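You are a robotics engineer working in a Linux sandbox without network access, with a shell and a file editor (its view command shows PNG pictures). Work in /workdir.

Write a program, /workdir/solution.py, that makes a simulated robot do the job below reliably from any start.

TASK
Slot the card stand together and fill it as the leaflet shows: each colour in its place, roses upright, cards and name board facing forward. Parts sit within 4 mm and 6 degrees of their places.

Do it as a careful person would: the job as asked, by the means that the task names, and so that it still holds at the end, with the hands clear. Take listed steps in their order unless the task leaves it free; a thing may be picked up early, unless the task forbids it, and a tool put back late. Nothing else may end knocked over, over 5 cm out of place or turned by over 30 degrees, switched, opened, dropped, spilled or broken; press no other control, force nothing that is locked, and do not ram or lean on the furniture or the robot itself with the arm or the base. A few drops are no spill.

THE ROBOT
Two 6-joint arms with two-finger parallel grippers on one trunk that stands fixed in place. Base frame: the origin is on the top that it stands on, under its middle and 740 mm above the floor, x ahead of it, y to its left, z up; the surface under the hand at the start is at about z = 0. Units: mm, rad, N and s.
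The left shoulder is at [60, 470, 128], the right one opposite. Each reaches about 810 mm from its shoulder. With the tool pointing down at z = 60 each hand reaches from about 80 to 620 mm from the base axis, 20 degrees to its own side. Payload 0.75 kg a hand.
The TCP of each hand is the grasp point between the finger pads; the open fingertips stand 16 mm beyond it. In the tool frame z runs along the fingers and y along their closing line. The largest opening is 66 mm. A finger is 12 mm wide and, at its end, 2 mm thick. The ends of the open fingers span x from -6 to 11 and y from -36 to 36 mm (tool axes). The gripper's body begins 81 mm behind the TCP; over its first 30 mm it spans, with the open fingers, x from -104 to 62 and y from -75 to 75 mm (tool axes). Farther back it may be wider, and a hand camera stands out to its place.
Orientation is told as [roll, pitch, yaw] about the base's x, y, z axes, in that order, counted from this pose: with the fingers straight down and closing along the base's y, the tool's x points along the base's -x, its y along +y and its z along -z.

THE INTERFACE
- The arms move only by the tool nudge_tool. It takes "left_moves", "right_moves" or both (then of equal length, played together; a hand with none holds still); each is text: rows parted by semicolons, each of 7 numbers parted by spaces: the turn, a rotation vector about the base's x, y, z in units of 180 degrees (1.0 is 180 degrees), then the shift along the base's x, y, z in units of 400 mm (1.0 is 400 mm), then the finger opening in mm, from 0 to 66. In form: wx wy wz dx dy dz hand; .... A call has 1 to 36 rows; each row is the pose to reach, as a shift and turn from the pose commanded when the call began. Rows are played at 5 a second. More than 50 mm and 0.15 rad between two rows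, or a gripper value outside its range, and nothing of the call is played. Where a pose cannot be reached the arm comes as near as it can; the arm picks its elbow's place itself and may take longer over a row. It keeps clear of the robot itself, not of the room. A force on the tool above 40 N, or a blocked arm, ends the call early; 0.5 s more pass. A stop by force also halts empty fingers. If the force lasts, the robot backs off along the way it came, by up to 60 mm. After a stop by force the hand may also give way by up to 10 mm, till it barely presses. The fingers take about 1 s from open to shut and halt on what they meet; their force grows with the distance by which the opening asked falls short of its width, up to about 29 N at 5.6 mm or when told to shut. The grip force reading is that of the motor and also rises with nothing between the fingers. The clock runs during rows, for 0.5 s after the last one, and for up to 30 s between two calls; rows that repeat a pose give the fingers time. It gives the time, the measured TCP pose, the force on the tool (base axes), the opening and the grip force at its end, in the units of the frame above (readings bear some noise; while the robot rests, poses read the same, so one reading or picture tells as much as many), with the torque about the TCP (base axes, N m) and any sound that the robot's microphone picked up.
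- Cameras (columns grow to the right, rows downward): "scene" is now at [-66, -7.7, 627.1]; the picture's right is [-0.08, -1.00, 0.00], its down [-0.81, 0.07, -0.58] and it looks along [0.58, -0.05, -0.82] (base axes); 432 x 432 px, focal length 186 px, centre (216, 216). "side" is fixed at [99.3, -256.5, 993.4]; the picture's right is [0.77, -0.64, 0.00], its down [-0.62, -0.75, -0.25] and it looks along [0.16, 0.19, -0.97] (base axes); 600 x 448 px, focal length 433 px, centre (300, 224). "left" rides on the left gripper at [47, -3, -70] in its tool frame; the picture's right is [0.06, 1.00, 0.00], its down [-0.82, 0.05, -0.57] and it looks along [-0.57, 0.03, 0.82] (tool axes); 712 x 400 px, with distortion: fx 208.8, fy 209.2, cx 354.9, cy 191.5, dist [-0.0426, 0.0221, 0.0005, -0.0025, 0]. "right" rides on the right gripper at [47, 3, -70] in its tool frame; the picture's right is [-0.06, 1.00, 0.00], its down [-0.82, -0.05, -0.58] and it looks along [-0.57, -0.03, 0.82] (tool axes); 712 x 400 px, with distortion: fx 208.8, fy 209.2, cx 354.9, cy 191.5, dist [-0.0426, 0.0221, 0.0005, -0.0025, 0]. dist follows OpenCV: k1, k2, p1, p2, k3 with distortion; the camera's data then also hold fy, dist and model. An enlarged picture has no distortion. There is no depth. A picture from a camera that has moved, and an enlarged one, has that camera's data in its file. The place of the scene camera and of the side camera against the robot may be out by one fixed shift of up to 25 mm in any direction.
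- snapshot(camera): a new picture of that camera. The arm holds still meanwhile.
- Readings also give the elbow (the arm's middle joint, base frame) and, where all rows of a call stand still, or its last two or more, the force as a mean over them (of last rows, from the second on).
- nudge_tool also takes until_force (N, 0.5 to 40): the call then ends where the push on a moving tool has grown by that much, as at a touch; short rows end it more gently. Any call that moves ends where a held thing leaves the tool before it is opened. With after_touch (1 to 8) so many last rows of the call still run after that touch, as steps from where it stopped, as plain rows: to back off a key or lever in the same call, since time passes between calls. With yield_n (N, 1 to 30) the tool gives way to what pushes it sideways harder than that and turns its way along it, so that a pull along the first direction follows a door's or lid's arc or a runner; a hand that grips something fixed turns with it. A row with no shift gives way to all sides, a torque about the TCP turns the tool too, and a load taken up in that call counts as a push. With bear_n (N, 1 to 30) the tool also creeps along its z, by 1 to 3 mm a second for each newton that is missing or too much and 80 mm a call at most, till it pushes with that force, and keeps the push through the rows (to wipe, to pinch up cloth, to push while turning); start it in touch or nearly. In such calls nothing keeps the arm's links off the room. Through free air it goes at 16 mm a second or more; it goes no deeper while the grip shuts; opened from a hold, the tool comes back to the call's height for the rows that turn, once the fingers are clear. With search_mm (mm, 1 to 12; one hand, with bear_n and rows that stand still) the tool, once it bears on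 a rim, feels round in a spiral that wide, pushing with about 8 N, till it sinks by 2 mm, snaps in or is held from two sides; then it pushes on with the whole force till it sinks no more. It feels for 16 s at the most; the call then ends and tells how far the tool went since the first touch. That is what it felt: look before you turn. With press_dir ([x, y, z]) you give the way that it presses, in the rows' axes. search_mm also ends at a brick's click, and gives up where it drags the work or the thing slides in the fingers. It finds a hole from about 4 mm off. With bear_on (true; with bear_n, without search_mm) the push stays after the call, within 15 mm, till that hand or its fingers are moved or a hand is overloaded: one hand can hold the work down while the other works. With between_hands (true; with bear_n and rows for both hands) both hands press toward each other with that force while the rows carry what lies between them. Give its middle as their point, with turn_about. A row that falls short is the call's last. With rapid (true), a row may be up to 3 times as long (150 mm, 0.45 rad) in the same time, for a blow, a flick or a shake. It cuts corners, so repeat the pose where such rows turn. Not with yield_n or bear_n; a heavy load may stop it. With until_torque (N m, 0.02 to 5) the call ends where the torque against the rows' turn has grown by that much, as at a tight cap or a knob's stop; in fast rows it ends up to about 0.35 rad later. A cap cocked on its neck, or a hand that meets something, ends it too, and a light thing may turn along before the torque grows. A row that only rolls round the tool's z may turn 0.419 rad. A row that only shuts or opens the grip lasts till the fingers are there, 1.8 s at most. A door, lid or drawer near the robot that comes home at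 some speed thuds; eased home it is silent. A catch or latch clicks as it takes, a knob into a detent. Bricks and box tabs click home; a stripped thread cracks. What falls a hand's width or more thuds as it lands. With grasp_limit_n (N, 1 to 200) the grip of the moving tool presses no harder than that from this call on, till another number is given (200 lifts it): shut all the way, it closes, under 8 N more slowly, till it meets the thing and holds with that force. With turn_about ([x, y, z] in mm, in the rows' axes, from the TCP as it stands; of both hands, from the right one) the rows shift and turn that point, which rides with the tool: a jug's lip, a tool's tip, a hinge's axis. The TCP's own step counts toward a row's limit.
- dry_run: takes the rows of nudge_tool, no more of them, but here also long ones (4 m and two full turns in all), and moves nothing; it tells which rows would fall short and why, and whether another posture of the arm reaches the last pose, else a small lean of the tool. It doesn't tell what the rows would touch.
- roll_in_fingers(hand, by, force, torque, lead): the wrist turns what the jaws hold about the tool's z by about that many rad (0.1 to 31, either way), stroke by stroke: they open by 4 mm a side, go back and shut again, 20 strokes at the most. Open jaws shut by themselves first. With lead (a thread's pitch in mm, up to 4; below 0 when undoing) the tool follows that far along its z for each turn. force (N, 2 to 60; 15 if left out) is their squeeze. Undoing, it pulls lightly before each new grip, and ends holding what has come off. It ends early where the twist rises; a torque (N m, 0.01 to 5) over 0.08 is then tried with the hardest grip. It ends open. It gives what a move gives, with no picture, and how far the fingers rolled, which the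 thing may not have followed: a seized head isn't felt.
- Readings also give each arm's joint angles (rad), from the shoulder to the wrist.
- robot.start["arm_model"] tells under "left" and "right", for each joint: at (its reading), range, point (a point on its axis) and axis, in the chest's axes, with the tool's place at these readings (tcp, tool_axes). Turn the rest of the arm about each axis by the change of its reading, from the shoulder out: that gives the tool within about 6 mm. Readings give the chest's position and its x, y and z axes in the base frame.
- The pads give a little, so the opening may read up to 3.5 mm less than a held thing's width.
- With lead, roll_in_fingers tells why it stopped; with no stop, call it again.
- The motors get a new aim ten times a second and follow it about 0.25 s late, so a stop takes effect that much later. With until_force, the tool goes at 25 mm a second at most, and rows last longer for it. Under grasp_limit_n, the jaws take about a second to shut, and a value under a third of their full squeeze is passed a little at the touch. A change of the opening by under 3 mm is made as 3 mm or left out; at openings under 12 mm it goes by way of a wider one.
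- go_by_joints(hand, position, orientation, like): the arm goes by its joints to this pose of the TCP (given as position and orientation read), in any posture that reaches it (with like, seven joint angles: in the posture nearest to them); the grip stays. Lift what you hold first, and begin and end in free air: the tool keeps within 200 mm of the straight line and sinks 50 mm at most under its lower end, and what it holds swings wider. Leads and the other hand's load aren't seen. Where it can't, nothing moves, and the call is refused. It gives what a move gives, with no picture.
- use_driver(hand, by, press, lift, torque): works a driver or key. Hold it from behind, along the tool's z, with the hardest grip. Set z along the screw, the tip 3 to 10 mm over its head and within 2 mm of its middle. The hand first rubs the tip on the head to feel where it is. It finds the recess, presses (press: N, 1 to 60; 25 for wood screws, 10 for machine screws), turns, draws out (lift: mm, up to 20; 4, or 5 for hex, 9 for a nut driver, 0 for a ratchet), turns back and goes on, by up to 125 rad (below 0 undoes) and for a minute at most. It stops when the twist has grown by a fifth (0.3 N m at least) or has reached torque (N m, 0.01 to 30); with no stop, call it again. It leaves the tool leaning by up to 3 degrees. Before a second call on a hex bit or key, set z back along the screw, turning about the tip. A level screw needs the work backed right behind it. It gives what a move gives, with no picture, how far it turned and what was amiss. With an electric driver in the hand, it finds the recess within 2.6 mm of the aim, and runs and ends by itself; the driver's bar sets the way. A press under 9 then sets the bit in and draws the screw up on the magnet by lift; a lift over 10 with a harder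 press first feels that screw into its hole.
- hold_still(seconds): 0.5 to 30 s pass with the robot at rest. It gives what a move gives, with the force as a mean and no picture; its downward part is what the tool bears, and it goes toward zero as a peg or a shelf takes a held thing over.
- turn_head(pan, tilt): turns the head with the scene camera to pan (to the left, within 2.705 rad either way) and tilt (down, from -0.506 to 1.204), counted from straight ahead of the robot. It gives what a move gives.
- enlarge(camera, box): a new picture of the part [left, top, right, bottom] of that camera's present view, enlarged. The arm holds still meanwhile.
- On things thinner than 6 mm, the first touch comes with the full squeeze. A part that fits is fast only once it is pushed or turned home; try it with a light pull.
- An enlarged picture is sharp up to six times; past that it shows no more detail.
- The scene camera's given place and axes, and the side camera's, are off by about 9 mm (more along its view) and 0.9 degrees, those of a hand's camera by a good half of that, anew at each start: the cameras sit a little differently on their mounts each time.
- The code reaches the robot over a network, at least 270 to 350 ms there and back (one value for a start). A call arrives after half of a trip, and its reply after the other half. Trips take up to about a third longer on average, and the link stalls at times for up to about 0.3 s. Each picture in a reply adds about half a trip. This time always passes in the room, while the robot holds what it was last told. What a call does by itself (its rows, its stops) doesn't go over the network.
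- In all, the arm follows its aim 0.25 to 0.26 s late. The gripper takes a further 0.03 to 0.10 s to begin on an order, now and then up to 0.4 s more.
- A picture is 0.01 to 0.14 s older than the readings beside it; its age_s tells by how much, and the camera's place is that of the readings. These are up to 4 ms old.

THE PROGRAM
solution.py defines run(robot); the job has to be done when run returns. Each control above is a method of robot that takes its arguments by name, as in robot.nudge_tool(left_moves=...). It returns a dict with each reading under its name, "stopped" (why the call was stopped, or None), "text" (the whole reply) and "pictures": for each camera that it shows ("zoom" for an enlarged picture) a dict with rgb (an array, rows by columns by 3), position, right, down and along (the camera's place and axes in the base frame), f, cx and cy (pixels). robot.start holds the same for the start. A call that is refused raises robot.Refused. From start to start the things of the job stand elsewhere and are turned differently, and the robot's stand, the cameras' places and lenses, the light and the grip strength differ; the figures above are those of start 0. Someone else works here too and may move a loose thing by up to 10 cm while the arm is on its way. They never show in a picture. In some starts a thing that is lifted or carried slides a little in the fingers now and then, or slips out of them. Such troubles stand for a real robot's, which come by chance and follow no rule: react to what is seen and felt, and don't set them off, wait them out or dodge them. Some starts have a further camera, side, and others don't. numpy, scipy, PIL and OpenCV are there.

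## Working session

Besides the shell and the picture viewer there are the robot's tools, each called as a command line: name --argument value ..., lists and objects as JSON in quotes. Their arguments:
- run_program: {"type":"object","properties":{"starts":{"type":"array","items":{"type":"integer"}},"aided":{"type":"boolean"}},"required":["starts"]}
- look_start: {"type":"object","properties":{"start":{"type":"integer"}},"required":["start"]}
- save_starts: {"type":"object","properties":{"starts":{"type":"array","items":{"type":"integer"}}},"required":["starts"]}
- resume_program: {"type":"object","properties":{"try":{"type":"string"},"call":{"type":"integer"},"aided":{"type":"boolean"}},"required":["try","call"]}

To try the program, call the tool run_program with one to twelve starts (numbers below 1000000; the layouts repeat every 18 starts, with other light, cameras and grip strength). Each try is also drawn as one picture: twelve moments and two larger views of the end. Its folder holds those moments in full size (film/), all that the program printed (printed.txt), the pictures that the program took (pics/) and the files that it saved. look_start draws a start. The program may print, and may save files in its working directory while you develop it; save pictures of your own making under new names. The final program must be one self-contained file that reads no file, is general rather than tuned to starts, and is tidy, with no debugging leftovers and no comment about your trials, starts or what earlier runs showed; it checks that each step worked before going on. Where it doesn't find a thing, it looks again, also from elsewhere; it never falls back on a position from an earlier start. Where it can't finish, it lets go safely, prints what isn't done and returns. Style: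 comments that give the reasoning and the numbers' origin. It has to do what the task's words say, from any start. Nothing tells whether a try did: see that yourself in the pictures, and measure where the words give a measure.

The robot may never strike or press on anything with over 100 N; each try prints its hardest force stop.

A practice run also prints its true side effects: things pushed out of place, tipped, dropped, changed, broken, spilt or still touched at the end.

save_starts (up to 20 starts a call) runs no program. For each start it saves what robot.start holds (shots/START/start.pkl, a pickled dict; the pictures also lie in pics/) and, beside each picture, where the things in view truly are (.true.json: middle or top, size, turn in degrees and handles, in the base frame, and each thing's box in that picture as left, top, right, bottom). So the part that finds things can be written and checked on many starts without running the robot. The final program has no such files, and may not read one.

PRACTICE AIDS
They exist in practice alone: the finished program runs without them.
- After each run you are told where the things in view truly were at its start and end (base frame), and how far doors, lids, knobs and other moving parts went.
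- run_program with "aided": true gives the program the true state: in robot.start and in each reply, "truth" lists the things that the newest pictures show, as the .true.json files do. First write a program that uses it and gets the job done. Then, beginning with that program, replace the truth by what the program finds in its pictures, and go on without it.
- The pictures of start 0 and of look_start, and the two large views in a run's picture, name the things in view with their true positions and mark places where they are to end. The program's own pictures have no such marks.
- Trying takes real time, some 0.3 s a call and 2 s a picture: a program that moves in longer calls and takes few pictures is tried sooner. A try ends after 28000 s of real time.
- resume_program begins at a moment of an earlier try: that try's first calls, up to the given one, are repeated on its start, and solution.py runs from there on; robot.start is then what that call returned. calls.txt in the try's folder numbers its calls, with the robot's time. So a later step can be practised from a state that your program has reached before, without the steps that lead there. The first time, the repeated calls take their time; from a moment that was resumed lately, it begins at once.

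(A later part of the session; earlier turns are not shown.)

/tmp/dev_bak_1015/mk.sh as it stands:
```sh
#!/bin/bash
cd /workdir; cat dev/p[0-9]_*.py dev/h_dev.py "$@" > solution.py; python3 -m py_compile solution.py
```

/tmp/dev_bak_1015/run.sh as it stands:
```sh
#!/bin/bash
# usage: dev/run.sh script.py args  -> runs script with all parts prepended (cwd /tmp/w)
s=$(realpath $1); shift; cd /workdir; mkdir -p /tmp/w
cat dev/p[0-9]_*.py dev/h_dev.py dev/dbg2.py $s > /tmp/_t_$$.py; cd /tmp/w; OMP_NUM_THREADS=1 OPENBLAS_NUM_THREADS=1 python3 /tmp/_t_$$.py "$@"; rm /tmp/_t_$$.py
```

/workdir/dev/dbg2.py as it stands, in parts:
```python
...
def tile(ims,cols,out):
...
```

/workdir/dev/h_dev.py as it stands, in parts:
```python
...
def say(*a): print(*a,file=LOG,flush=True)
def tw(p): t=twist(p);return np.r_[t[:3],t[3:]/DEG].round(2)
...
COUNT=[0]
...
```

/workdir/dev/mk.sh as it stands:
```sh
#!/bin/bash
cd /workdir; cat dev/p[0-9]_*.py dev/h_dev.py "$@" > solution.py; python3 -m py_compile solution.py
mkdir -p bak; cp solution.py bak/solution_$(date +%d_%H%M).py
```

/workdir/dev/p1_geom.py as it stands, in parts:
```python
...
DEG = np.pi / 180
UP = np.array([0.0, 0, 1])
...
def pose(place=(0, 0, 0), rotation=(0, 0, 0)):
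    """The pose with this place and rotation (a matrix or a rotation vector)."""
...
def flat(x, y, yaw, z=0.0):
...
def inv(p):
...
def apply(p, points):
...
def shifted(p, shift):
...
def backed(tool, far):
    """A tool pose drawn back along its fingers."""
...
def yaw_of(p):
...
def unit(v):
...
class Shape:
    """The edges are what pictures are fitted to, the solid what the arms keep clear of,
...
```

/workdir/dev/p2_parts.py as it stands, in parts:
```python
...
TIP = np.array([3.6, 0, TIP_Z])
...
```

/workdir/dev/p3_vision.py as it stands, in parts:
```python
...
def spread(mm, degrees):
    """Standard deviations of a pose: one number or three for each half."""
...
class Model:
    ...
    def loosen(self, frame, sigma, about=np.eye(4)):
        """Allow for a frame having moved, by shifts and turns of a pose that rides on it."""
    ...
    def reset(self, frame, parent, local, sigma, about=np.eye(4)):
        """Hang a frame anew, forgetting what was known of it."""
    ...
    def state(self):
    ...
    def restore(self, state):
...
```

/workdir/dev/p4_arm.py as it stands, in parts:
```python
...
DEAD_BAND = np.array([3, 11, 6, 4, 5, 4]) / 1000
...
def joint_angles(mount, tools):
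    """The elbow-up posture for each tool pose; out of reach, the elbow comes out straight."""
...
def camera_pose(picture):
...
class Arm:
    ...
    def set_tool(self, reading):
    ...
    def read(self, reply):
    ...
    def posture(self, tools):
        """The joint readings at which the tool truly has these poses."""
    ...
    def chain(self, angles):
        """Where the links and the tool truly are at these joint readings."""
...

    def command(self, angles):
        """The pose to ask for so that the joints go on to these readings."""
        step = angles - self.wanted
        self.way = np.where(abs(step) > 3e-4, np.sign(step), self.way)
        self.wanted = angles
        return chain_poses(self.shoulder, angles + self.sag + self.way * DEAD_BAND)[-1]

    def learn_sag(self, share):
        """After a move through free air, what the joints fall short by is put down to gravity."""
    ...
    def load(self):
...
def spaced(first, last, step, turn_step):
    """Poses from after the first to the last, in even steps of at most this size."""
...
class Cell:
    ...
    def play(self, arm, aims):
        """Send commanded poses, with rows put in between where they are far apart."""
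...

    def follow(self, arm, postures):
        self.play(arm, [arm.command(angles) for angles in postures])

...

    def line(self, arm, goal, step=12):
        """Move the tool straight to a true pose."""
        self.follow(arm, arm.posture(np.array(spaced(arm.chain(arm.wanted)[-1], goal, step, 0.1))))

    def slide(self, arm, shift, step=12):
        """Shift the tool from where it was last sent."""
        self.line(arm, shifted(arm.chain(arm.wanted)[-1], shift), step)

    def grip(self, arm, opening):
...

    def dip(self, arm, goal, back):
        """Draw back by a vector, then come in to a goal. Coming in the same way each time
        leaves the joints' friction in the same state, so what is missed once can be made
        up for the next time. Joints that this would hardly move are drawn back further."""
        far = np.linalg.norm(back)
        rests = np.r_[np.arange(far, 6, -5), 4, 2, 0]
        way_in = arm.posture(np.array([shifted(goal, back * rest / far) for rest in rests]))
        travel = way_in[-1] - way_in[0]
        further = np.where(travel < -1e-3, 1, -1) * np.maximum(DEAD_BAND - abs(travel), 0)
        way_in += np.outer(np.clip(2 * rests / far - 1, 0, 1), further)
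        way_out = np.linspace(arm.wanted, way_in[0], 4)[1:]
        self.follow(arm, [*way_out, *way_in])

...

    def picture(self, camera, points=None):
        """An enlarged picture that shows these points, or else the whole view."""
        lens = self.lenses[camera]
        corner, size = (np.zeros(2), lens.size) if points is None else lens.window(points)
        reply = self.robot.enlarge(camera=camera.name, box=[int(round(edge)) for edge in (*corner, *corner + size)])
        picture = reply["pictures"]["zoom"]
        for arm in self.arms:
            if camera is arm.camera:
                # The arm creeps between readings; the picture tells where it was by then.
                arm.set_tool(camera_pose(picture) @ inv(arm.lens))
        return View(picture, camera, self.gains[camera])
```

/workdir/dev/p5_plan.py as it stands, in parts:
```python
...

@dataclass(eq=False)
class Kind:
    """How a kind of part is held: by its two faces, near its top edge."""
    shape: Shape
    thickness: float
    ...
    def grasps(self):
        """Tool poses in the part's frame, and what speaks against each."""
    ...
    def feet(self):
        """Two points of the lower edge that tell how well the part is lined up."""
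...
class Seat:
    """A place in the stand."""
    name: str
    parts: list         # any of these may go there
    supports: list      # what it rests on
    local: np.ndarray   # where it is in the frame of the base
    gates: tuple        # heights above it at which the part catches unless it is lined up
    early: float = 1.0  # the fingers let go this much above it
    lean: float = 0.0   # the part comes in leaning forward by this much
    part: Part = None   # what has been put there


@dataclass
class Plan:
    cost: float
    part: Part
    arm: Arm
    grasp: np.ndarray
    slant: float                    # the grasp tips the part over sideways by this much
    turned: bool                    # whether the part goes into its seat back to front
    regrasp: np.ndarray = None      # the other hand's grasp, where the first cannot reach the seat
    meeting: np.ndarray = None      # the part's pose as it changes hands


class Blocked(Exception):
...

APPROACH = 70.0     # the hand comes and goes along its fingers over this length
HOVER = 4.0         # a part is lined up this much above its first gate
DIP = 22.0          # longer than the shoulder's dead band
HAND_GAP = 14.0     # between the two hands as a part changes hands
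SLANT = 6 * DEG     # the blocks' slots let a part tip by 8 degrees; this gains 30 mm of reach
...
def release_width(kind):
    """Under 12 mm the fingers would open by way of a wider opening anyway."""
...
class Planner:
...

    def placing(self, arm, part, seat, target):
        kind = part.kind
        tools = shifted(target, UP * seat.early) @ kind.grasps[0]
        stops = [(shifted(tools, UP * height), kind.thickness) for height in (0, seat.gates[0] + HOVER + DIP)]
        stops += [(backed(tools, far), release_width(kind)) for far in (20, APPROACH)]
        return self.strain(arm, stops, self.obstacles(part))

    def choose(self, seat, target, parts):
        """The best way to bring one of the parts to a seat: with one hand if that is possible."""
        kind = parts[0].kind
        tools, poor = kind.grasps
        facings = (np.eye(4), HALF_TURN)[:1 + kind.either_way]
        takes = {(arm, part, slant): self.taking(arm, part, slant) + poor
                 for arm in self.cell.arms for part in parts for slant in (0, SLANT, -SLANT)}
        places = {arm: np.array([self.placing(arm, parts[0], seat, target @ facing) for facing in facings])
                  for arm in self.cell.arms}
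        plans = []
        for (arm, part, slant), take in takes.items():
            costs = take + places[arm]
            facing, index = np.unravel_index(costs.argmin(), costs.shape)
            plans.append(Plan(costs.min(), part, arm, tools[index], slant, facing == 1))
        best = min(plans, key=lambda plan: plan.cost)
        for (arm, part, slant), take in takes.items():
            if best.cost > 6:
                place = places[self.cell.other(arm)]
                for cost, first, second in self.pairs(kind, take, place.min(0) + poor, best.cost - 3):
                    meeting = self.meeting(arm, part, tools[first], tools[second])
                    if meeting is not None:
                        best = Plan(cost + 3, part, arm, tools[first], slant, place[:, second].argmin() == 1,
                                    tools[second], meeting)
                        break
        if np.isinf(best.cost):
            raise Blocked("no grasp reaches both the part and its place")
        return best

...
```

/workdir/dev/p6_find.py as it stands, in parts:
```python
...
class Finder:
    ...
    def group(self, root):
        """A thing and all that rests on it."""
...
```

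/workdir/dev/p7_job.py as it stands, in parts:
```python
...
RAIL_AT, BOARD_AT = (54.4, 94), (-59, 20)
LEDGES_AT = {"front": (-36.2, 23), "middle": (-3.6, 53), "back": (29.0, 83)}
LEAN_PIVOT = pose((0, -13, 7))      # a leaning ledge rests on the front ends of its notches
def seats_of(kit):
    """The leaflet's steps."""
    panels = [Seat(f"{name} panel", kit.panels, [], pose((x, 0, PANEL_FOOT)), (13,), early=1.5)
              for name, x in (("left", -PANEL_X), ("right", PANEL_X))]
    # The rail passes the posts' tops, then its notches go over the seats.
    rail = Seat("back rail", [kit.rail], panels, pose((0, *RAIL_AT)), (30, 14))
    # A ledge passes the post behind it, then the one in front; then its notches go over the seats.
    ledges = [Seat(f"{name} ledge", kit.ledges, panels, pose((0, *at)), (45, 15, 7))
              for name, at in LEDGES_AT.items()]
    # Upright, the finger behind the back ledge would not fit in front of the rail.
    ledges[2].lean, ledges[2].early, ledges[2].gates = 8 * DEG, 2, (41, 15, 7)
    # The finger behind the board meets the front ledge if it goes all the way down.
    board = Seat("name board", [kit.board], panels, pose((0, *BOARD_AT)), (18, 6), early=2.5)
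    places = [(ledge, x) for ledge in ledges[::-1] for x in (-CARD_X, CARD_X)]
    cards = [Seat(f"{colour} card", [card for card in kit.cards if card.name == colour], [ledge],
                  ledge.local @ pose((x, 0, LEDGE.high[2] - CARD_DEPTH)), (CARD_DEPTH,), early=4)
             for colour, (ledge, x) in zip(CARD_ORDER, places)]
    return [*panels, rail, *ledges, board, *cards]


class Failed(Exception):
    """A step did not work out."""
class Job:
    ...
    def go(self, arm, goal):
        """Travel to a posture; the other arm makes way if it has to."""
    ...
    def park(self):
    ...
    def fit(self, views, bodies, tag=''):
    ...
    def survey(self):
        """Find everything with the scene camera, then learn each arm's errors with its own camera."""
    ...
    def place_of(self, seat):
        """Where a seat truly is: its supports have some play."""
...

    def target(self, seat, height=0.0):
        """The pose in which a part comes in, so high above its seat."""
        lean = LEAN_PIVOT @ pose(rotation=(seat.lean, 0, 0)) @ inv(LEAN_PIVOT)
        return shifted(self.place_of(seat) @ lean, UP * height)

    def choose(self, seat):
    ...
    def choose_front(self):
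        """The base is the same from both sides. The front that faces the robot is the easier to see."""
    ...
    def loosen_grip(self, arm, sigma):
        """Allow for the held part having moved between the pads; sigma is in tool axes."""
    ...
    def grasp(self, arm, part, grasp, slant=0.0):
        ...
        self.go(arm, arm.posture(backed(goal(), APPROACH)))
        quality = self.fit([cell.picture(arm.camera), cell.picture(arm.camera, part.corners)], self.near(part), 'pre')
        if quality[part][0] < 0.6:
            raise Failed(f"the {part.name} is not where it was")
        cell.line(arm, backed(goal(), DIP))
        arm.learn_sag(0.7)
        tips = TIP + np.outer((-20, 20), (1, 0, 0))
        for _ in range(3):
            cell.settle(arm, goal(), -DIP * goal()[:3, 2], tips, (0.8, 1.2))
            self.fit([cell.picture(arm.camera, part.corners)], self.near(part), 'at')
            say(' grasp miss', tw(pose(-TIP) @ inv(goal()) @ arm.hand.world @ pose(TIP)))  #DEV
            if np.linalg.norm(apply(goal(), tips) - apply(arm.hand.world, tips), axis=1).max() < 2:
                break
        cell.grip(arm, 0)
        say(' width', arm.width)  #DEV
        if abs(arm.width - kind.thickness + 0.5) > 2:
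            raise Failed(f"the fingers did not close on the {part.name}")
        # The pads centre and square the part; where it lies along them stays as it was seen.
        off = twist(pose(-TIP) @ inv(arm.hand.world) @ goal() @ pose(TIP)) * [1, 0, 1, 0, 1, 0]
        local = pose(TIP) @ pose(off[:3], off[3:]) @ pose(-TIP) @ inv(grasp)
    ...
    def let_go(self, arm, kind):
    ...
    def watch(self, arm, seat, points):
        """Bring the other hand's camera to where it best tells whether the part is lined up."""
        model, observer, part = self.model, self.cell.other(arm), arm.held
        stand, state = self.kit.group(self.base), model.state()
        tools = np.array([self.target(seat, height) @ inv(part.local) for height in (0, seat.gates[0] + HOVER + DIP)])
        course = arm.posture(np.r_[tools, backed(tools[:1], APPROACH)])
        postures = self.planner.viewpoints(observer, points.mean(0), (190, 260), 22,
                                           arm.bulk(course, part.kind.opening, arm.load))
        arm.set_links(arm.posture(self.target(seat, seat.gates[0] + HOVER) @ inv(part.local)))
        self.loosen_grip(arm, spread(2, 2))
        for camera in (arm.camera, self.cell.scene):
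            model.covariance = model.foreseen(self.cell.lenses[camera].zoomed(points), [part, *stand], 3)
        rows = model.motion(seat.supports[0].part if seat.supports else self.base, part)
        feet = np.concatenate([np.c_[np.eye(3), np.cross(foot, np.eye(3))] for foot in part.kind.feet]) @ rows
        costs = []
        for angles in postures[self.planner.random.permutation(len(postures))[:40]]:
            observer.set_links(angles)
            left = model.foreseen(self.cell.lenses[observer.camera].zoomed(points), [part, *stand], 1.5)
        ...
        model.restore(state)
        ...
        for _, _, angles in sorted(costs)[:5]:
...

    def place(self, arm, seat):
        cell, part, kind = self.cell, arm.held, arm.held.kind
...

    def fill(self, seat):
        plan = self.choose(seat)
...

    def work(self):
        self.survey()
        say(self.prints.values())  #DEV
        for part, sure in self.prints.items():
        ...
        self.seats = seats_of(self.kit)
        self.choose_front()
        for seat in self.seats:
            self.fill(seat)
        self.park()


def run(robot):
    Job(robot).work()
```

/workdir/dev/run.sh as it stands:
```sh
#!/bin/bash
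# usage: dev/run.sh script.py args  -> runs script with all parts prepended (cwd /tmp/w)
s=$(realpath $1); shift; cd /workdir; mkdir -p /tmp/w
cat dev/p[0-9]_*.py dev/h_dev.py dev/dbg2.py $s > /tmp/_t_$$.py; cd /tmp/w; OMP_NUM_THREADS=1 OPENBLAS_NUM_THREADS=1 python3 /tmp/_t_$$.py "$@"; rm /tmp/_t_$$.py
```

```bash
cd /workdir; cat dev/p6_find.py
```

```text
# ----------------------------------------------------------------------------
# Finding things: a coarse search of the table by colour, then the fit to edges
# ----------------------------------------------------------------------------

GRID = 4.0      # mm between the places that are tried
YAW_STEP = 4    # degrees; leaves the end of a ledge 4 mm off at most
WORKPLACE = box(-60, 660, -560, 480, 0, 0)      # what either hand can reach
UNSEEN = 0.4    # the likeness of what is hidden
WOODS = (PALE_WOOD, DARK_WOOD)


def unlike(rgb, colour):
    """How far pixels are from a colour as it looks anywhere between shade and full light."""
    shades = tones(rgb)
    return np.sqrt(np.min([((shades - tones(np.array(colour) * light)) ** 2).sum(-1)
                           for light in (0.45, 0.65, 1.0)], axis=0))


def likeness(image, colours):
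    """0 to 1: the odds that a pixel shows one of these colours, not the table, paper or something else."""
    rivals = [colour for colour in (tuple(TABLE), PAPER) if colour not in colours]
    # From light to light, a colour scatters by about 0.05 on this scale.
    odds, others = (np.exp(-(np.min([unlike(image, colour) for colour in palette], axis=0) / 0.09) ** 2 / 2)
                    for palette in (colours, rivals))
    return (odds / (odds + others + 0.08)).astype(np.float32)


def covered(view, pieces):
    """The pixels of a view that show these pieces."""
    mask = np.zeros(view.image.shape[:2], np.uint8)
    for piece in apply(inv(view.camera.world), pieces):
        if piece[:, 2].min() > 10:
            cv2.fillConvexPoly(mask, cv2.convexHull(view.project(piece).round().astype(np.int32)), 1)
    return mask > 0


def probes(bodies, random):
    """In the frame of the first body: points inside each, and pairs of points just beside the
    foot and the top of them all. From any side, one of each pair is seen past the bodies."""
    inside, corners = [], []
    for body in bodies:
        local, sizes = inv(bodies[0].world) @ body.world, np.ptp(body.shape.plain, axis=1).prod(1)
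        pieces = random.choice(body.shape.plain, 12 + 36 // len(bodies), p=sizes / sizes.sum())
        inside.append(apply(local, np.einsum("nk,nkd->nd", random.dirichlet([0.3] * 8, len(pieces)), pieces)))
        corners.extend(apply(local, body.shape.plain))
    low, high = np.min(corners, (0, 1)), np.max(corners, (0, 1))
    # Until the camera's height is known, things may look 6 % larger than they are.
    margin = (5 + 0.03 * (high - low)) * [1, 1, 0]
    low, high = low - margin, high + margin
    beside = []
    for axis, end in itertools.product((0, 1), (low, high)):
        for share in (0.1, 0.37, 0.63, 0.9) if high[1 - axis] - low[1 - axis] > 60 else (0.35, 0.65):
            point = np.where(np.arange(2) == axis, end[:2], (low + share * (high - low))[:2])
            if not (bodies[0].shape is LEAFLET and axis == 1 and end is high):      # it hides what is behind it
                beside.append([(*point, low[2]), (*point, high[2])])
    return inside, np.array(beside)


def likely_poses(views, bodies, palettes, known, region, yaws, count):
    """The places and turns on the table at which a group of bodies, with a palette of colours
    for each, best suits some pictures. The known pieces hide what lies behind them."""
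    pad = 60    # cells; the leaflet's probes reach furthest from the origin
    xs, ys = (np.arange(low - pad * GRID, high + pad * GRID, GRID) for low, high in
              zip(region.min(0)[:2], region.max(0)[:2]))
    table = np.stack([*np.meshgrid(xs, ys, indexing="ij"), np.zeros((len(xs), len(ys)))], -1)
    hidden = [covered(view, known) for view in views]

    @functools.cache
    def maps(palette):
        return [np.where(mask, np.float32(np.nan), likeness(view.image, palette)) for view, mask in zip(views, hidden)]

    @functools.cache
    def level(palette, height):
        seen = np.array([cv2.remap(image, view.pixels(table + UP * height).astype(np.float32), None,
                                   cv2.INTER_LINEAR, borderValue=np.nan) for view, image in zip(views, maps(palette))])
        return ((np.nansum(seen, 0) + 0.01 * UNSEEN) / (np.isfinite(seen).sum(0) + 0.01)).astype(np.float32)

    def under(palette, point):
        i, j = np.round(point[:2] / GRID).astype(int) + pad
        return level(palette, round(point[2] / 8) * 8)[i:len(xs) - 2 * pad + i, j:len(ys) - 2 * pad + j]

    inside, beside = probes(bodies, np.random.default_rng(0))
    bare = (tuple(TABLE),)
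    peaks = []
    for yaw in np.arange(*yaws, YAW_STEP) * DEG:
        turned = flat(0, 0, yaw)
        score = sum(under(palette, point) for palette, points in zip(palettes, inside)
                    for point in apply(turned, points)) / sum(map(len, inside))
        score += 0.6 * sum(np.maximum(under(bare, foot), under(bare, top))
                           for foot, top in apply(turned, beside)) / len(beside)
        tops = np.argwhere(score >= cv2.dilate(score, np.ones((7, 7))))
        tops = tops[np.argsort(-score[tuple(tops.T)])[:count]]
        peaks += [(score[i, j], xs[i + pad], ys[j + pad], yaw) for i, j in tops]
    found = []
    for score, x, y, yaw in sorted(peaks, reverse=True):
        if len(found) < count and all(np.hypot(x - other[0], y - other[1]) > 20 or np.cos(yaw - other[2]) < 0.95
                                      for other in found):
            found.append((x, y, yaw, score))
    return found


AWAY = pose((0, 0, -9000))      # where a thing is kept in the model until it is found
CARD_PALETTE = tuple(CARD_COLOURS.values())


class Finder:
    """The things of the job, and the search for those that stand on the table."""

    def __init__(self, cell):
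        self.cell, self.model = cell, cell.model
        self.base = self.add(Frame("base", None, AWAY, BASE, DARK_WOOD))
        blocks = [self.add(Frame(name + " block", None, AWAY, shape, DARK_WOOD)) for name, shape in
                  (("card", CARD_BLOCK), ("panel", PANEL_BLOCK), ("board", BOARD_BLOCK))]
        # The parts stand in slots with a little play; the cards lean by 3 degrees either way.
        self.panels = [self.add(Part("panel", blocks[1], pose((x, 0, 5)), PANEL_KIND, PALE_WOOD),
                                spread((0.4, 1, 0), (0, 0.5, 0.3))) for x in (-22, 22)]
        self.cards = [self.add(Part("card", blocks[0], pose((x, y, 5)), CARD_KIND, BLACK),
                               spread((1, 0.5, 0), (3, 0, 0.3))) for x in (-54, 54) for y in (-60, 0, 60)]
        self.board, self.rail = (self.add(Part(name, blocks[2], pose((0, y, 5)), kind, colour),
                                          spread((1.5, 0.4, 0), (1, 0, 0.3))) for name, y, kind, colour in
                                 (("name board", -21, BOARD_KIND, TEAL), ("back rail", 21, RAIL_KIND, PALE_WOOD)))
        self.ledges = [self.add(Part("ledge", None, AWAY, LEDGE_KIND, PALE_WOOD)) for _ in range(3)]
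        self.leaflet = self.add(Frame("leaflet", None, AWAY, LEAFLET, PAPER))
        # The plainest to see come first: they correct the camera's pose and account for clutter.
        self.roots = [self.base, *blocks, *self.ledges, self.leaflet]

    def add(self, frame, sigma=spread(0, 0)):
        return self.model.add(frame, sigma)

    def group(self, root):
        """A thing and all that rests on it."""
        return [body for body in self.model.frames if root in body.chain()]

    def palette(self, body):
        if body in self.cards:
            return CARD_PALETTE
        return WOODS if tuple(body.colour) in WOODS else (tuple(body.colour),)

    def locate(self, root, views, region=WORKPLACE):
        """Search a region for a thing that stands on the table; tells whether it was found."""
        model, bodies = self.model, self.group(root)
        lost = model.state()
        known = np.concatenate([apply(body.world, body.shape.solid) for body in model.frames
                                if body.shape is not None and body not in bodies and body.world[2, 3] > -999])
        yaws = (-130, -50) if root is self.leaflet else (0, 360)    # it faces the robot
        if root is self.base or root.shape in (LEDGE, CARD_BLOCK):
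            yaws = (0, 180)
        best = (0.0, lost)
        guesses = likely_poses(views, bodies, [self.palette(body) for body in bodies], known, region, yaws, 14)
        for rank, (x, y, yaw, sc) in enumerate(guesses):
            model.restore(lost)
            model.reset(root, None, flat(x, y, yaw), spread((60, 60, 0), (0, 0, 3)))
            # The place found holds against the cameras, whose own poses may be far more in doubt.
            seeing = [view for view in views if view.inside(view.pixels(root.corners)).any()]
            for view in seeing:
                model.covariance = model.foreseen(view, [root], 40)
            if self.cards[0] in bodies:
                # The edges are told by their colours, and the colours are read between the edges.
                guess = model.state()
                self.read_colours(seeing)
                model.fit(seeing, bodies)
                self.read_colours(seeing)
                model.restore(guess)
            matches = np.array(list(model.fit(seeing, bodies).values()))
            share = matches.prod(1).sum() / (matches[:, 1].sum() + 3)
            say('  try', root.name, int(x), int(y), int(yaw / DEG), round(sc, 2), '->', tw(root.world)[[0, 1, 5]], round(share, 2), int(matches[:, 1].sum()))  #DEV
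            best = max(best, (share, model.state()), key=lambda item: item[0])
            if best[0] > (0.7 if rank > 4 else 0.9):
                break
        model.restore(best[1] if best[0] > 0.6 else lost)
        if self.cards[0] in bodies:
            self.read_colours(views)
        return best[0] > 0.6

    def seen_colours(self, view, body, points):
        """The colours at those points of a body's faces that a view shows."""
        local = apply(inv(view.camera.world) @ body.world, points)
        pixels = view.project(local)
        shown = view.inside(pixels) & (self.model.trace(view, view.rays(pixels))[0] > local[:, 2] - 0.5)
        return view.colours(pixels[:, None])[shown, 0]

    def read_colours(self, views):
        """Give each card its colour, by the band along its top; there is one of each."""
        band = np.mgrid[-40:41:10, -1.5:2:3, 80:89:4].reshape(3, -1).T
        costs = []
        for card in self.cards:
            seen = np.concatenate([self.seen_colours(view, card, band) for view in views])
            costs.append([np.minimum(unlike(seen, colour), 0.3).sum() / (len(seen) + 1) for colour in CARD_PALETTE])
        for card, index in zip(self.cards, linear_sum_assignment(costs)[1]):
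            card.name, card.colour = list(CARD_COLOURS)[index], np.array(CARD_PALETTE[index], float)

    def read_print(self, view, part):
        """Above 0 if this view shows that a card or the board has its print on the side that
        counts as its front, below 0 if it is on the other; the more, the clearer. Backs are plain."""
        to_camera = unit(apply(inv(part.world), view.camera.world[:3, 3]))
        side = np.sign(to_camera[1])
        points = np.mgrid[-20:21:4, 0:1, 36:66:4] if part in self.cards else np.mgrid[-60:61:2, 0:1, 13:24:2]
        seen = self.seen_colours(view, part, points.reshape(3, -1).T + (0, side * part.shape.high[1], 0))
        if abs(to_camera[1]) < 0.25 or len(seen) < 30:
            return 0
        white = (unlike(seen, PAPER) < unlike(seen, part.colour)).mean()
        say('   print', part.name, side, round(to_camera[1], 2), len(seen), white.round(2))  #DEV
        return abs(to_camera[1]) * (-side if white > 0.25 else side)
```

```bash
cd /workdir/runs/015_start4; cat > /workdir/dev/tile.py <<'E'
import cv2,numpy as np,sys,glob
# usage: tile.py dir n1 n2 ... -> /tmp/v.png
d=sys.argv[1];fs=[glob.glob('%s/fit/%03d_*'%(d,int(n)))[0] for n in sys.argv[2:]]
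a=[cv2.imread(f) for f in fs];h=max(x.shape[0] for x in a);w=max(x.shape[1] for x in a)
a=[cv2.copyMakeBorder(x,0,h-x.shape[0],0,w-x.shape[1],0) for x in a]
for x,f in zip(a,fs): cv2.putText(x,f.split('/')[-1][:-4],(4,14),0,.5,(255,255,0),1)
if len(a)%2 and len(a)>1: a.append(a[0]*0)
cv2.imwrite('/tmp/v.png',np.vstack([np.hstack(a[i:i+2]) for i in range(0,len(a),2)]))
E
python3 /workdir/dev/tile.py . 26 27 28 61
```

```text
(no output)
```

View /tmp/v.png

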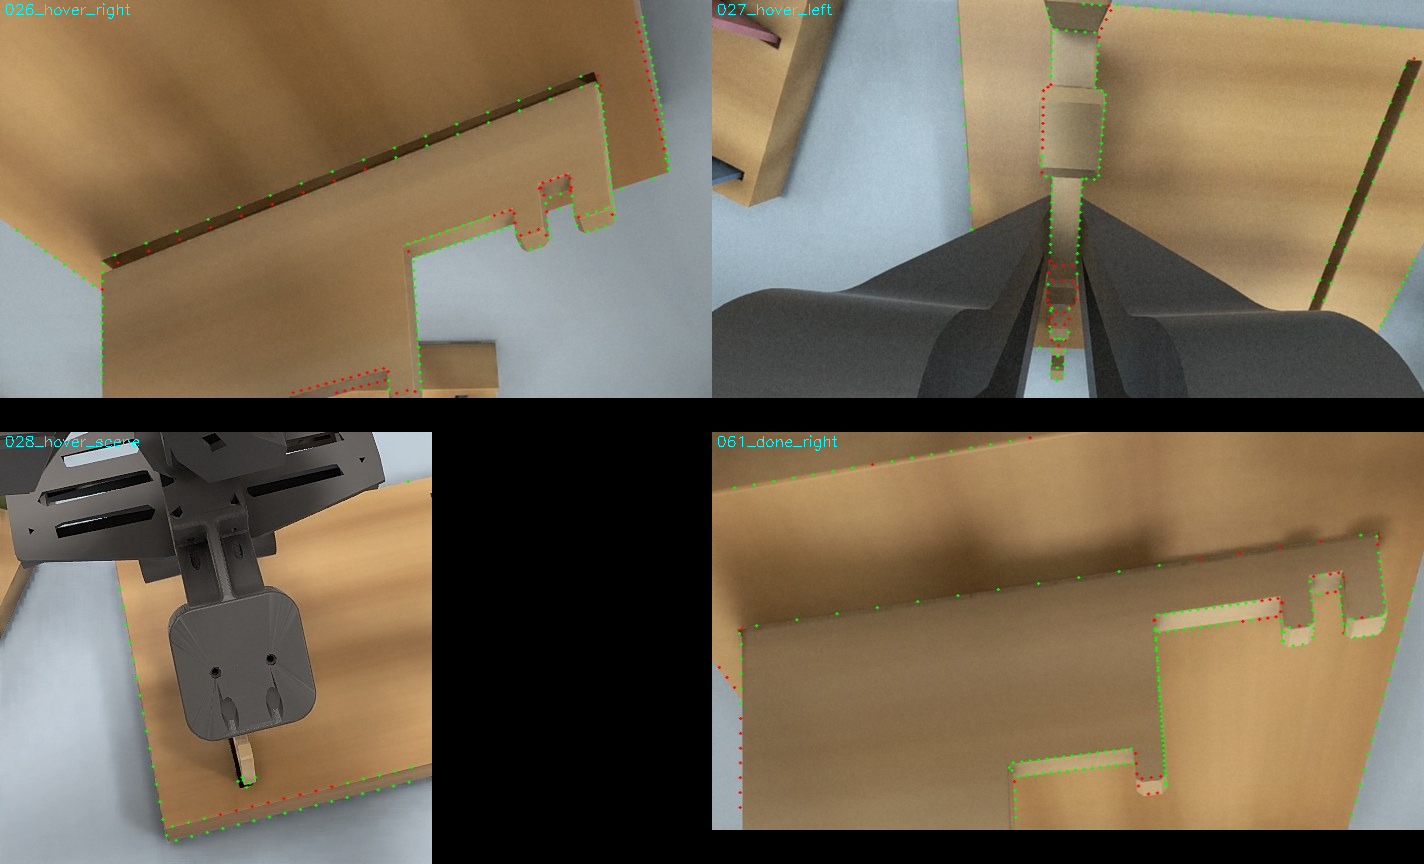

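```bash
cd /workdir; python3 - <<'E'
import re
def sub(path,old,new,n=1):
    s=open(path).read();assert s.count(old)>=1,(path,old);open(path,'w').write(s.replace(old,new,n))
p='dev/p4_arm.py'
sub(p,'''    def command(self, angles):
        """The pose to ask for so that the joints go on to these readings."""
        step = angles - self.wanted
        self.way = np.where(abs(step) > 3e-4, np.sign(step), self.way)
''','''    def command(self, angles, may_turn=True):
        """The pose to ask for so that the joints go on to these readings."""
        step = angles - self.wanted
        self.way = np.where(may_turn & (abs(step) > 3e-4), np.sign(step), self.way)
''')
s=open(p).read()
a=s.index('    def dip(self');b=s.index('    def picture(self')
s=s[:a]+'''    def dip(self, arm, back, goal, onward):
        """Draw back to one posture, then come in to the goal with each joint going the way in
        which it is to go on. Coming in the same way each time leaves the joints' friction in
        the same state, so what is missed once can be made up for the next time. Joints that
        would hardly move, or the wrong way, are drawn back further and come in early."""
        way = np.where(onward - goal < -1e-3, -1, 1)
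        run_up = np.maximum(way * (goal - back), 0)
        rests = np.array([1, 0.77, 0.55, 0.32, 0.18, 0.09, 0])[:, None]
        way_in = goal - way * (rests * run_up + np.maximum(2 * rests - 1, 0) * np.maximum(DEAD_BAND - run_up, 0))
        self.follow(arm, [*np.linspace(arm.wanted, way_in[0], 4)[1:], *way_in])

    def settle(self, arm, tools, points, tolerance, tries=5):
        """Dip until points of the tool are near enough (mm) to their goals. The three poses of
        the tool are those that the dip comes from, ends at, and is to go on to."""
        back, goal, _ = tools
        line = unit((goal - back)[:3, 3])
        for count in range(tries):
            self.dip(arm, *arm.posture(np.array(tools)))
            misses = apply(goal, points) - apply(arm.hand.world, points)
            along = misses @ line
            across = np.linalg.norm(misses - np.outer(along, line), axis=1).max()
            say('  dip across %.2f' % across, 'along', along, 'joints', (arm.wanted - arm.angles) * 1000, 'way', arm.way.astype(int), 'sag', arm.sag * 1000)  #DEV
            # The joints stick and slip, so a dip ends anywhere within 2 mm along its line.
            excess = max(across / tolerance, abs(along).max() / 2.2)
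            if excess < 1 + 0.15 * count or count == tries - 1:
                return
            arm.learn_sag(0.9 if across > 2 or abs(along).max() > 4 else 0.5)

'''+s[b:]
s=s.replace('''    def follow(self, arm, postures):
        self.play(arm, [arm.command(angles) for angles in postures])''','''    def follow(self, arm, postures, may_turn=True):
        self.play(arm, [arm.command(angles, may_turn) for angles in postures])''')
s=s.replace('''    def line(self, arm, goal, step=12):
        """Move the tool straight to a true pose."""
        self.follow(arm, arm.posture(np.array(spaced(arm.chain(arm.wanted)[-1], goal, step, 0.1))))

    def slide(self, arm, shift, step=12):
        """Shift the tool from where it was last sent."""
        self.line(arm, shifted(arm.chain(arm.wanted)[-1], shift), step)
''','''    def line(self, arm, goal, step=12, may_turn=True):
        """Move the tool straight to a true pose."""
        self.follow(arm, arm.posture(np.array(spaced(arm.chain(arm.wanted)[-1], goal, step, 0.1))), may_turn)

    def slide(self, arm, shift, step=12, may_turn=True):
        """Shift the tool from where it was last sent."""
        self.line(arm, shifted(arm.chain(arm.wanted)[-1], shift), step, may_turn)
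''')
s=s.replace('''                arm.set_tool(camera_pose(picture) @ inv(arm.lens))
''','''                say('   creep', tw(inv(arm.chain(arm.angles)[-1]) @ arm.chain(joint_angles(arm.shoulder, camera_pose(picture) @ inv(arm.lens)))[-1]), arm.name)  #DEV
                arm.set_tool(camera_pose(picture) @ inv(arm.lens))
''')
open(p,'w').write(s)

p='dev/p5_plan.py'
sub(p,'''    lean: float = 0.0   # the part comes in leaning forward by this much
    part: Part = None   # what has been put there
''','''    lean: float = 0.0   # the part comes in leaning forward by this much
    bias: float = 0.0   # it is aimed this much too far back
    entry: tuple = (0, 0, DIP)      # it comes from here to where it is lined up
    part: Part = None   # what has been put there

    def raised(self, target, height, back=0.0):
        """The pose so high above a target, and so far back along the way in."""
        return shifted(target, UP * height + flat(0, 0, yaw_of(target))[:3, :3] @ unit(np.array(self.entry)) * back)

    @property
    def hover(self):
        return self.gates[0] + HOVER

    def arrival(self, target):
        return self.raised(target, self.hover, np.linalg.norm(self.entry))
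''')
s=open(p).read()
c=s[s.index('APPROACH = 70.0'):s.index('HAND_GAP = ')]
s=s.replace(c,'').replace('@dataclass(eq=False)\nclass Kind',c+'\n\n@dataclass(eq=False)\nclass Kind')
open(p,'w').write(s)
sub(p,'''        tools = shifted(target, UP * seat.early) @ kind.grasps[0]
        stops = [(shifted(tools, UP * height), kind.thickness) for height in (0, seat.gates[0] + HOVER + DIP)]
        stops += [(backed(tools, far), release_width(kind)) for far in (20, APPROACH)]
''','''        tools = seat.raised(target, seat.early) @ facing @ kind.grasps[0]
        stops = [(tools, kind.thickness), (seat.arrival(target) @ facing @ kind.grasps[0], kind.thickness)]
        stops += [(backed(tools, far), release_width(kind)) for far in (20, APPROACH)]
''')
sub(p,'def placing(self, arm, part, seat, target):','def placing(self, arm, part, seat, target, facing):')
sub(p,'seat, target @ facing) for','seat, target, facing) for')

p='dev/p7_job.py'
sub(p,'''    # The rail passes the posts' tops, then its notches go over the seats.
    rail = Seat("back rail", [kit.rail], panels, pose((0, *RAIL_AT)), (30, 14))
    # A ledge passes the post behind it, then the one in front; then its notches go over the seats.
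    ledges = [Seat(f"{name} ledge", kit.ledges, panels, pose((0, *at)), (45, 15, 7))
              for name, at in LEDGES_AT.items()]
    # Upright, the finger behind the back ledge would not fit in front of the rail.
    ledges[2].lean, ledges[2].early, ledges[2].gates = 8 * DEG, 2, (41, 15, 7)
''','''    # The rail passes the posts' tops, then its notches go over the seats. The panels give way
    # backward at a touch and not forward, so it is better to aim too far back.
    rail = Seat("back rail", [kit.rail], panels, pose((0, *RAIL_AT)), (30, 14), bias=0.4)
    # A ledge comes in from the front until it touches the tall posts behind it, which line it
    # up with the posts in front; then its notches go over the seats.
    ledges = [Seat(f"{name} ledge", kit.ledges, panels, pose((0, *at)), (15, 7), bias=0.8, entry=(0, -12, 46))
              for name, at in LEDGES_AT.items()]
    # Upright, the finger behind the back ledge would not fit in front of the rail.
    ledges[2].lean, ledges[2].early, ledges[2].bias = 7 * DEG, 3.5, 0.3
''')
sub(p,'''    def target(self, seat, height=0.0):
        """The pose in which a part comes in, so high above its seat."""
        lean = LEAN_PIVOT @ pose(rotation=(seat.lean, 0, 0)) @ inv(LEAN_PIVOT)
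        return shifted(self.place_of(seat) @ lean, UP * height)
''','''    def target(self, seat):
        """The pose that a part is aimed at."""
        return self.place_of(seat) @ LEAN_PIVOT @ pose((0, seat.bias, 0), (seat.lean, 0, 0)) @ inv(LEAN_PIVOT)
''')
sub(p,'''            cell.settle(arm, goal(), -DIP * goal()[:3, 2], tips, (0.8, 1.2))
''','''            cell.settle(arm, [backed(goal(), far) for far in (DIP, 0, -DIP)], tips, 1.2)
''')
sub(p,"axis=1).max() < 2:","axis=1).max() < 2.8:")
sub(p,'''        tools = np.array([self.target(seat, height) @ inv(part.local) for height in (0, seat.gates[0] + HOVER + DIP)])
''','''        target = self.target(seat)
        tools = np.array([target, seat.arrival(target)]) @ inv(part.local)
''')
sub(p,"self.target(seat, seat.gates[0] + HOVER) @ inv(part.local)))","seat.raised(target, seat.hover) @ inv(part.local)))")
s=open(p).read()
a=s.index('    def place(self');b=s.index('    def fill(self')
s=s[:a]+'''    def look(self, cameras, points, part, tag=''):
        """Fit a part and the stand. Where the part matches poorly it may have slid in the fingers."""
        views = [self.cell.picture(camera, points) for camera in cameras]
        bodies = [part, *(body for body in self.kit.group(self.base) if body is not part)]
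        before = self.model.state()
        quality = self.fit(views, bodies, tag)
        for arm in self.arms:
            if arm.held is part and quality[part][0] < 0.8:
                kept = self.model.state()
                self.model.restore(before)
                self.loosen_grip(arm, spread((5, 0.1, 5), (0.5, 6, 0.3)))
                other = self.fit(views, bodies, tag + ' loose')
                if other[part][0] > quality[part][0] + 0.04:
                    quality = other
                else:
                    self.model.restore(kept)
        return quality

    def place(self, arm, seat):
        cell, part, kind = self.cell, arm.held, arm.held.kind
        points = np.concatenate([apply(seat.raised(self.target(seat), height), kind.shape.corners)
                                 for height in (0, seat.hover)])
        points[:, 2] = np.minimum(points[:, 2], self.target(seat)[2, 3] + seat.hover + 35)
        drift = np.zeros((2, 2))    # how far each foot has been seen to stray on the way down

        def line_up(back, tolerance):
            aim = flat(*-drift.mean(0), (kind.feet[1] @ [[0, -1], [1, 0], [0, 0]]) @ (drift[1] - drift[0])
                       / (2 * kind.feet[1] @ kind.feet[1]))
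            target = self.target(seat) @ aim
            poses = [seat.raised(target, *at) for at in ((seat.hover, back + DIP), (seat.hover, back), (seat.gates[-1],))]
            cell.settle(arm, poses @ inv(part.local), apply(part.local, kind.feet), tolerance)

        def look(tag):
            self.loosen_grip(arm, spread((0.7, 0.1, 1), (0.3, 1, 0.2)))
            self.model.loosen(self.base, spread((0.5, 0.5, 0), (0, 0, 0.3)))
            for support in seat.supports:
                self.model.loosen(support.part, spread((0.2, 0.3, 0.2), 0.2))
            quality = self.look(cameras, points, part, tag)
            say('  misses', self.misses(seat, part).ravel(), 'tilt', tw(inv(self.target(seat)) @ part.world)[3:], 'in hand', tw(pose(-TIP) @ part.local @ inv(first) @ pose(TIP)),  #DEV
                'base', tw(self.base.world)[[0, 1, 5]], 'F', arm.force, arm.width)  #DEV
            return quality

        def lower(height):
            cell.slide(arm, UP * (height - self.misses(seat, part)[:, 2].mean()), 4, may_turn=False)

        def passed(gate):
            return self.misses(seat, part)[:, 2].max() < gate - 1.2

        first = part.local  #DEV
        self.go(arm, arm.posture(seat.arrival(self.target(seat)) @ inv(part.local)))
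        cameras = [*self.watch(arm, seat, points), arm.camera, cell.scene]
        self.loosen_grip(arm, spread((2, 0.1, 2), (0.2, 2, 0.2)))
        self.model.loosen(self.base, spread((1, 1, 0), (0, 0, 0.5)))
        look('above')
        line_up(9, 2)
        for attempt in range(10):
            look('near')
            line_up(0, 0.5)
            start = self.misses(seat, part)[:, :2]
            say('  start', self.misses(seat, part).ravel())  #DEV
            for gate in seat.gates:
                lower(max(gate - 4, seat.early))
                if not passed(gate):
                    say('  push', self.misses(seat, part).ravel())  #DEV
                    cell.slide(arm, -3 * UP, may_turn=False)
                look('gate%d' % gate)
                if not passed(gate):
                    say(' CAUGHT', seat.name, gate)  #DEV
                    drift += 0.7 * np.clip(self.misses(seat, part)[:, :2] - start - drift, -1.5, 1.5)
                    cell.slide(arm, UP * (seat.hover - self.misses(seat, part)[:, 2].mean() + 5), 5)
                    cell.line(arm, seat.raised(self.target(seat), seat.hover, 12) @ inv(part.local))
                    break
            else:
                break
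        else:
            raise Failed(f"the {seat.name} would not go in")
        if self.misses(seat, part)[:, 2].mean() > seat.early + 1:
            lower(seat.early)
        say('  end', self.misses(seat, part).ravel())  #DEV
        self.let_go(arm, kind)
        self.model.reset(part, self.base, inv(self.base.world) @ self.place_of(seat), spread((1, 1, 2), (3, 1.5, 1)))
        self.model.loosen(self.base, spread((1, 1, 0), (0, 0, 0.5)))
        for support in seat.supports:
            self.model.loosen(support.part, spread((0.3, 0.5, 0.5), 0.5))
        quality = self.look(cameras, points, part, 'done')
        say('PLACED', seat.name, 'attempts', attempt + 1, tw(inv(seat.local) @ part.local), quality[part])  #DEV
        print(seat.name, attempt + 1, tw(inv(seat.local) @ part.local).round(1), flush=True)  #DEV
        seat.part = part

'''+s[b:]
s=s.replace('''    def work(self):
        self.survey()
''','''    def prepare(self):
        self.survey()
''').replace('''        self.choose_front()
        for seat in self.seats:
            self.fill(seat)
        self.park()


def run(robot):
    Job(robot).work()
''','''        self.choose_front()

    def work(self):
        if not self.seats:
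            self.prepare()
        for seat in self.seats:
            if seat.part is None:
                checkpoint(self, seat.name)  #DEV
                self.fill(seat)
        self.park()


def run(robot):
    Job(robot).work()
''')
open(p,'w').write(s)
E
cat >> dev/h_dev.py <<'E'
class Counted:
    def __init__(s,robot,n=0): s.robot,s.n,s.start=robot,n,robot.start;s.t=0
    def __getattr__(s,name):
        f=getattr(s.robot,name)
        if name=='Refused': return f
        def g(**k):
            s.n+=1;r=f(**k);s.t=r.get('time',s.t)
            if 'ound' in r.get('text','') and 'sound' in r: say('SOUND',r['sound'])
            for line in r.get('text','').split('\n'):
                if any(w in line for w in('thud','click','crack','sound','heard','microphone')): say('HEARD',line[:200])
            return r
        return g
def _names(): return {id(v):k for k,v in globals().items() if isinstance(v,(type,Shape,Kind))and getattr(v,'__module__',None)==Shape.__module__}
def checkpoint(job,tag):
    names=_names();robot=job.cell.robot
    class P(pickle.Pickler):
        def persistent_id(s,o): return 'ROBOT' if o is robot else names.get(id(o))
    os.makedirs('state',exist_ok=True);P(open('state/%03d_%s.pkl'%(robot.n,tag.replace(' ','_')),'wb')).dump((job,COUNT[0]))
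    say('CHECKPOINT',robot.n,tag,'t',robot.t,'wall',int(time.time()-T0))
def unpickle(path,robot=None):
    class U(pickle.Unpickler):
        def persistent_load(s,k): return robot if k=='ROBOT' else globals()[k]
    job,COUNT[0]=U(open(path,'rb')).load();return job
T0=time.time();RESUME=None
def run(robot):
    import traceback
    try:
        if RESUME: unpickle(RESUME,Counted(robot,int(os.path.basename(RESUME).split('_')[0]))).work()
        else: Job(Counted(robot)).work()
    except Exception as e:
        say(traceback.format_exc());print('CRASH',repr(e)[:200])
    say('END wall',int(time.time()-T0))
E
cat dev/t13.py; cat dev/dbg2.py
```

```text
import io
for k in map(int,sys.argv[1:]):
    LOG=io.StringIO();j=found_job(k);t0=time.process_time();y0=yaw_of(j.base.world);j.choose_front();L=LOG.getvalue().split('\n');i=int(np.cos(yaw_of(j.base.world)-y0)<0)
    print(k,'%.0fs'%(time.process_time()-t0),'front',(-j.base.world[:2,1]).round(1),np.round(eval(L[26][7:].replace('np.float64','')),1),' | '.join(l[7:] for l in L[13*i:13*i+13] if 'BLOCK' in l or float(l.split()[4])>2.5))
def load(k):
    s=pickle.load(open('/workdir/shots/%d/start.pkl'%k,'rb'));th={}
    for f in glob.glob('/workdir/shots/%d/pics/*.true.json'%k):
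        j=json.load(open(f));j=j if isinstance(j,list) else j['things']
        for t in j: th[t['name'],tuple(t['centre'])]=t
    s['truth']=list(th.values());return s
class Fake:
    def __init__(s,k): s.start=load(k)
def tile(ims,cols,out):
    h=max(i.shape[0] for i in ims);w=max(i.shape[1] for i in ims);rows=-(-len(ims)//cols);W=np.zeros((rows*h,cols*w,3),'u1')
    for k,i in enumerate(ims): W[k//cols*h:k//cols*h+i.shape[0],k%cols*w:k%cols*w+i.shape[1]]=i
    cv2.imwrite(out,W)
import glob,json
def survey(k):
    out,tr,w=pickle.load(open('/workdir/data/survey%d.pkl'%k,'rb'));th={}
    for t in (tr or [])+sum([o[1] or [] for o in out],[]): th[t['name'],tuple(t['centre'])]=t
    return [o[0] for o in out],list(th.values())
_load=load
def load(k):
    s=_load(k);s['truth']=survey(k)[1];return s

def leaf_truth(k):
    for f in glob.glob('/workdir/shots/%d/pics/*.true.json'%k):
        for t in json.load(open(f))['things']:
            if t['name']=='card stand leaflet': return flat(t['centre'][0],t['centre'][1],t['yaw']*DEG)@pose((0,-96.5,0))
def found_job(k):
    j=Job(Fake(k));W,names=pickle.load(open('/workdir/data/found%d.pkl'%k,'rb'))
    for x,w in zip(j.kit.roots,W): x.local=w
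    for x,n in zip(j.kit.cards,names): x.name=n;x.colour=np.array(CARD_COLOURS[n],float);j.model.turn_round(x)
    for a in j.arms: a.wanted=a.angles=parked(a);a.set_links(a.angles)
    j.planner.things=[b for r in j.kit.roots for b in j.kit.group(r)];j.seats=seats_of(j.kit);return j
```

```bash
cd /workdir; (dev/run.sh dev/t13.py 0 1 2 3 4 5 6 7 8 > /tmp/o1.txt 2>&1 & dev/run.sh dev/t13.py 9 10 11 12 13 14 15 16 17 > /tmp/o2.txt 2>&1; wait); cat /tmp/o1.txt /tmp/o2.txt | cut -c1-420
```

```text
0 9s front [0.5 0.8] [12.8 14.9] right panel l 5.0 20/62/-20s
1 10s front [-0.  1.] [131.3  12.2] red card r 2.9 17/81/50
2 11s front [-0.1  1. ] [121.2   9.2] 
3 10s front [0. 1.] [12.9 11.7] red card l 5.5 17/77/20>-34/81/-30@[420   0  65]
4 8s front [-1.  -0.3] [14.2  2.8] 
5 9s front [-1.  0.] [22.8 15.9] right panel l 5.7 -5/40/-30>20/62/30@[ 140 -110   51] | green card l 2.7 -34/77/-30 | yellow card l 4.3 -17/77/-20>34/77/30@[280 110  65]
6 9s front [-0.2 -1. ] [11.   6.7] 
7 8s front [-0.3 -1. ] [25.2 10.7] back ledge r 8.6 -20/21/-40>45/21/0@[210   0  95]
8 11s front [-0.1  1. ] [15.4 13.1] purple card r 2.8 17/81/50 | red card l 5.6 17/77/20>-34/81/-30@[350 110  65]
9 8s front [0.1 1. ] [ 8.1 14.3] 
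10 10s front [0.2 1. ] [  9.8 116.6] 
11 9s front [ 0.4 -0.9] [8.2 8.5] 
12 9s front [0.3 1. ] [6.2 6.7] 
13 9s front [ 0.1 -1. ] [5.2 6.3] 
14 10s front [ 0.1 -1. ] [ 14.2 114.3] back rail r 4.5 20/26/20>-20/26/-30@[ 280 -110   90] | back ledge l 8.1 45/21/0s
15 10s front [0.2 1. ] [13.3 16.3] red card l 5.2 17/77/20>-34/81/-30@[420   0  65]
16 9s front [ 0.1 -1. ] [10.8 17. ] 
17 9s front [-0.2 -1. ] [6.9 6.6] 
```

```bash
cd /workdir; dev/mk.sh
```

```text
(no output)
```

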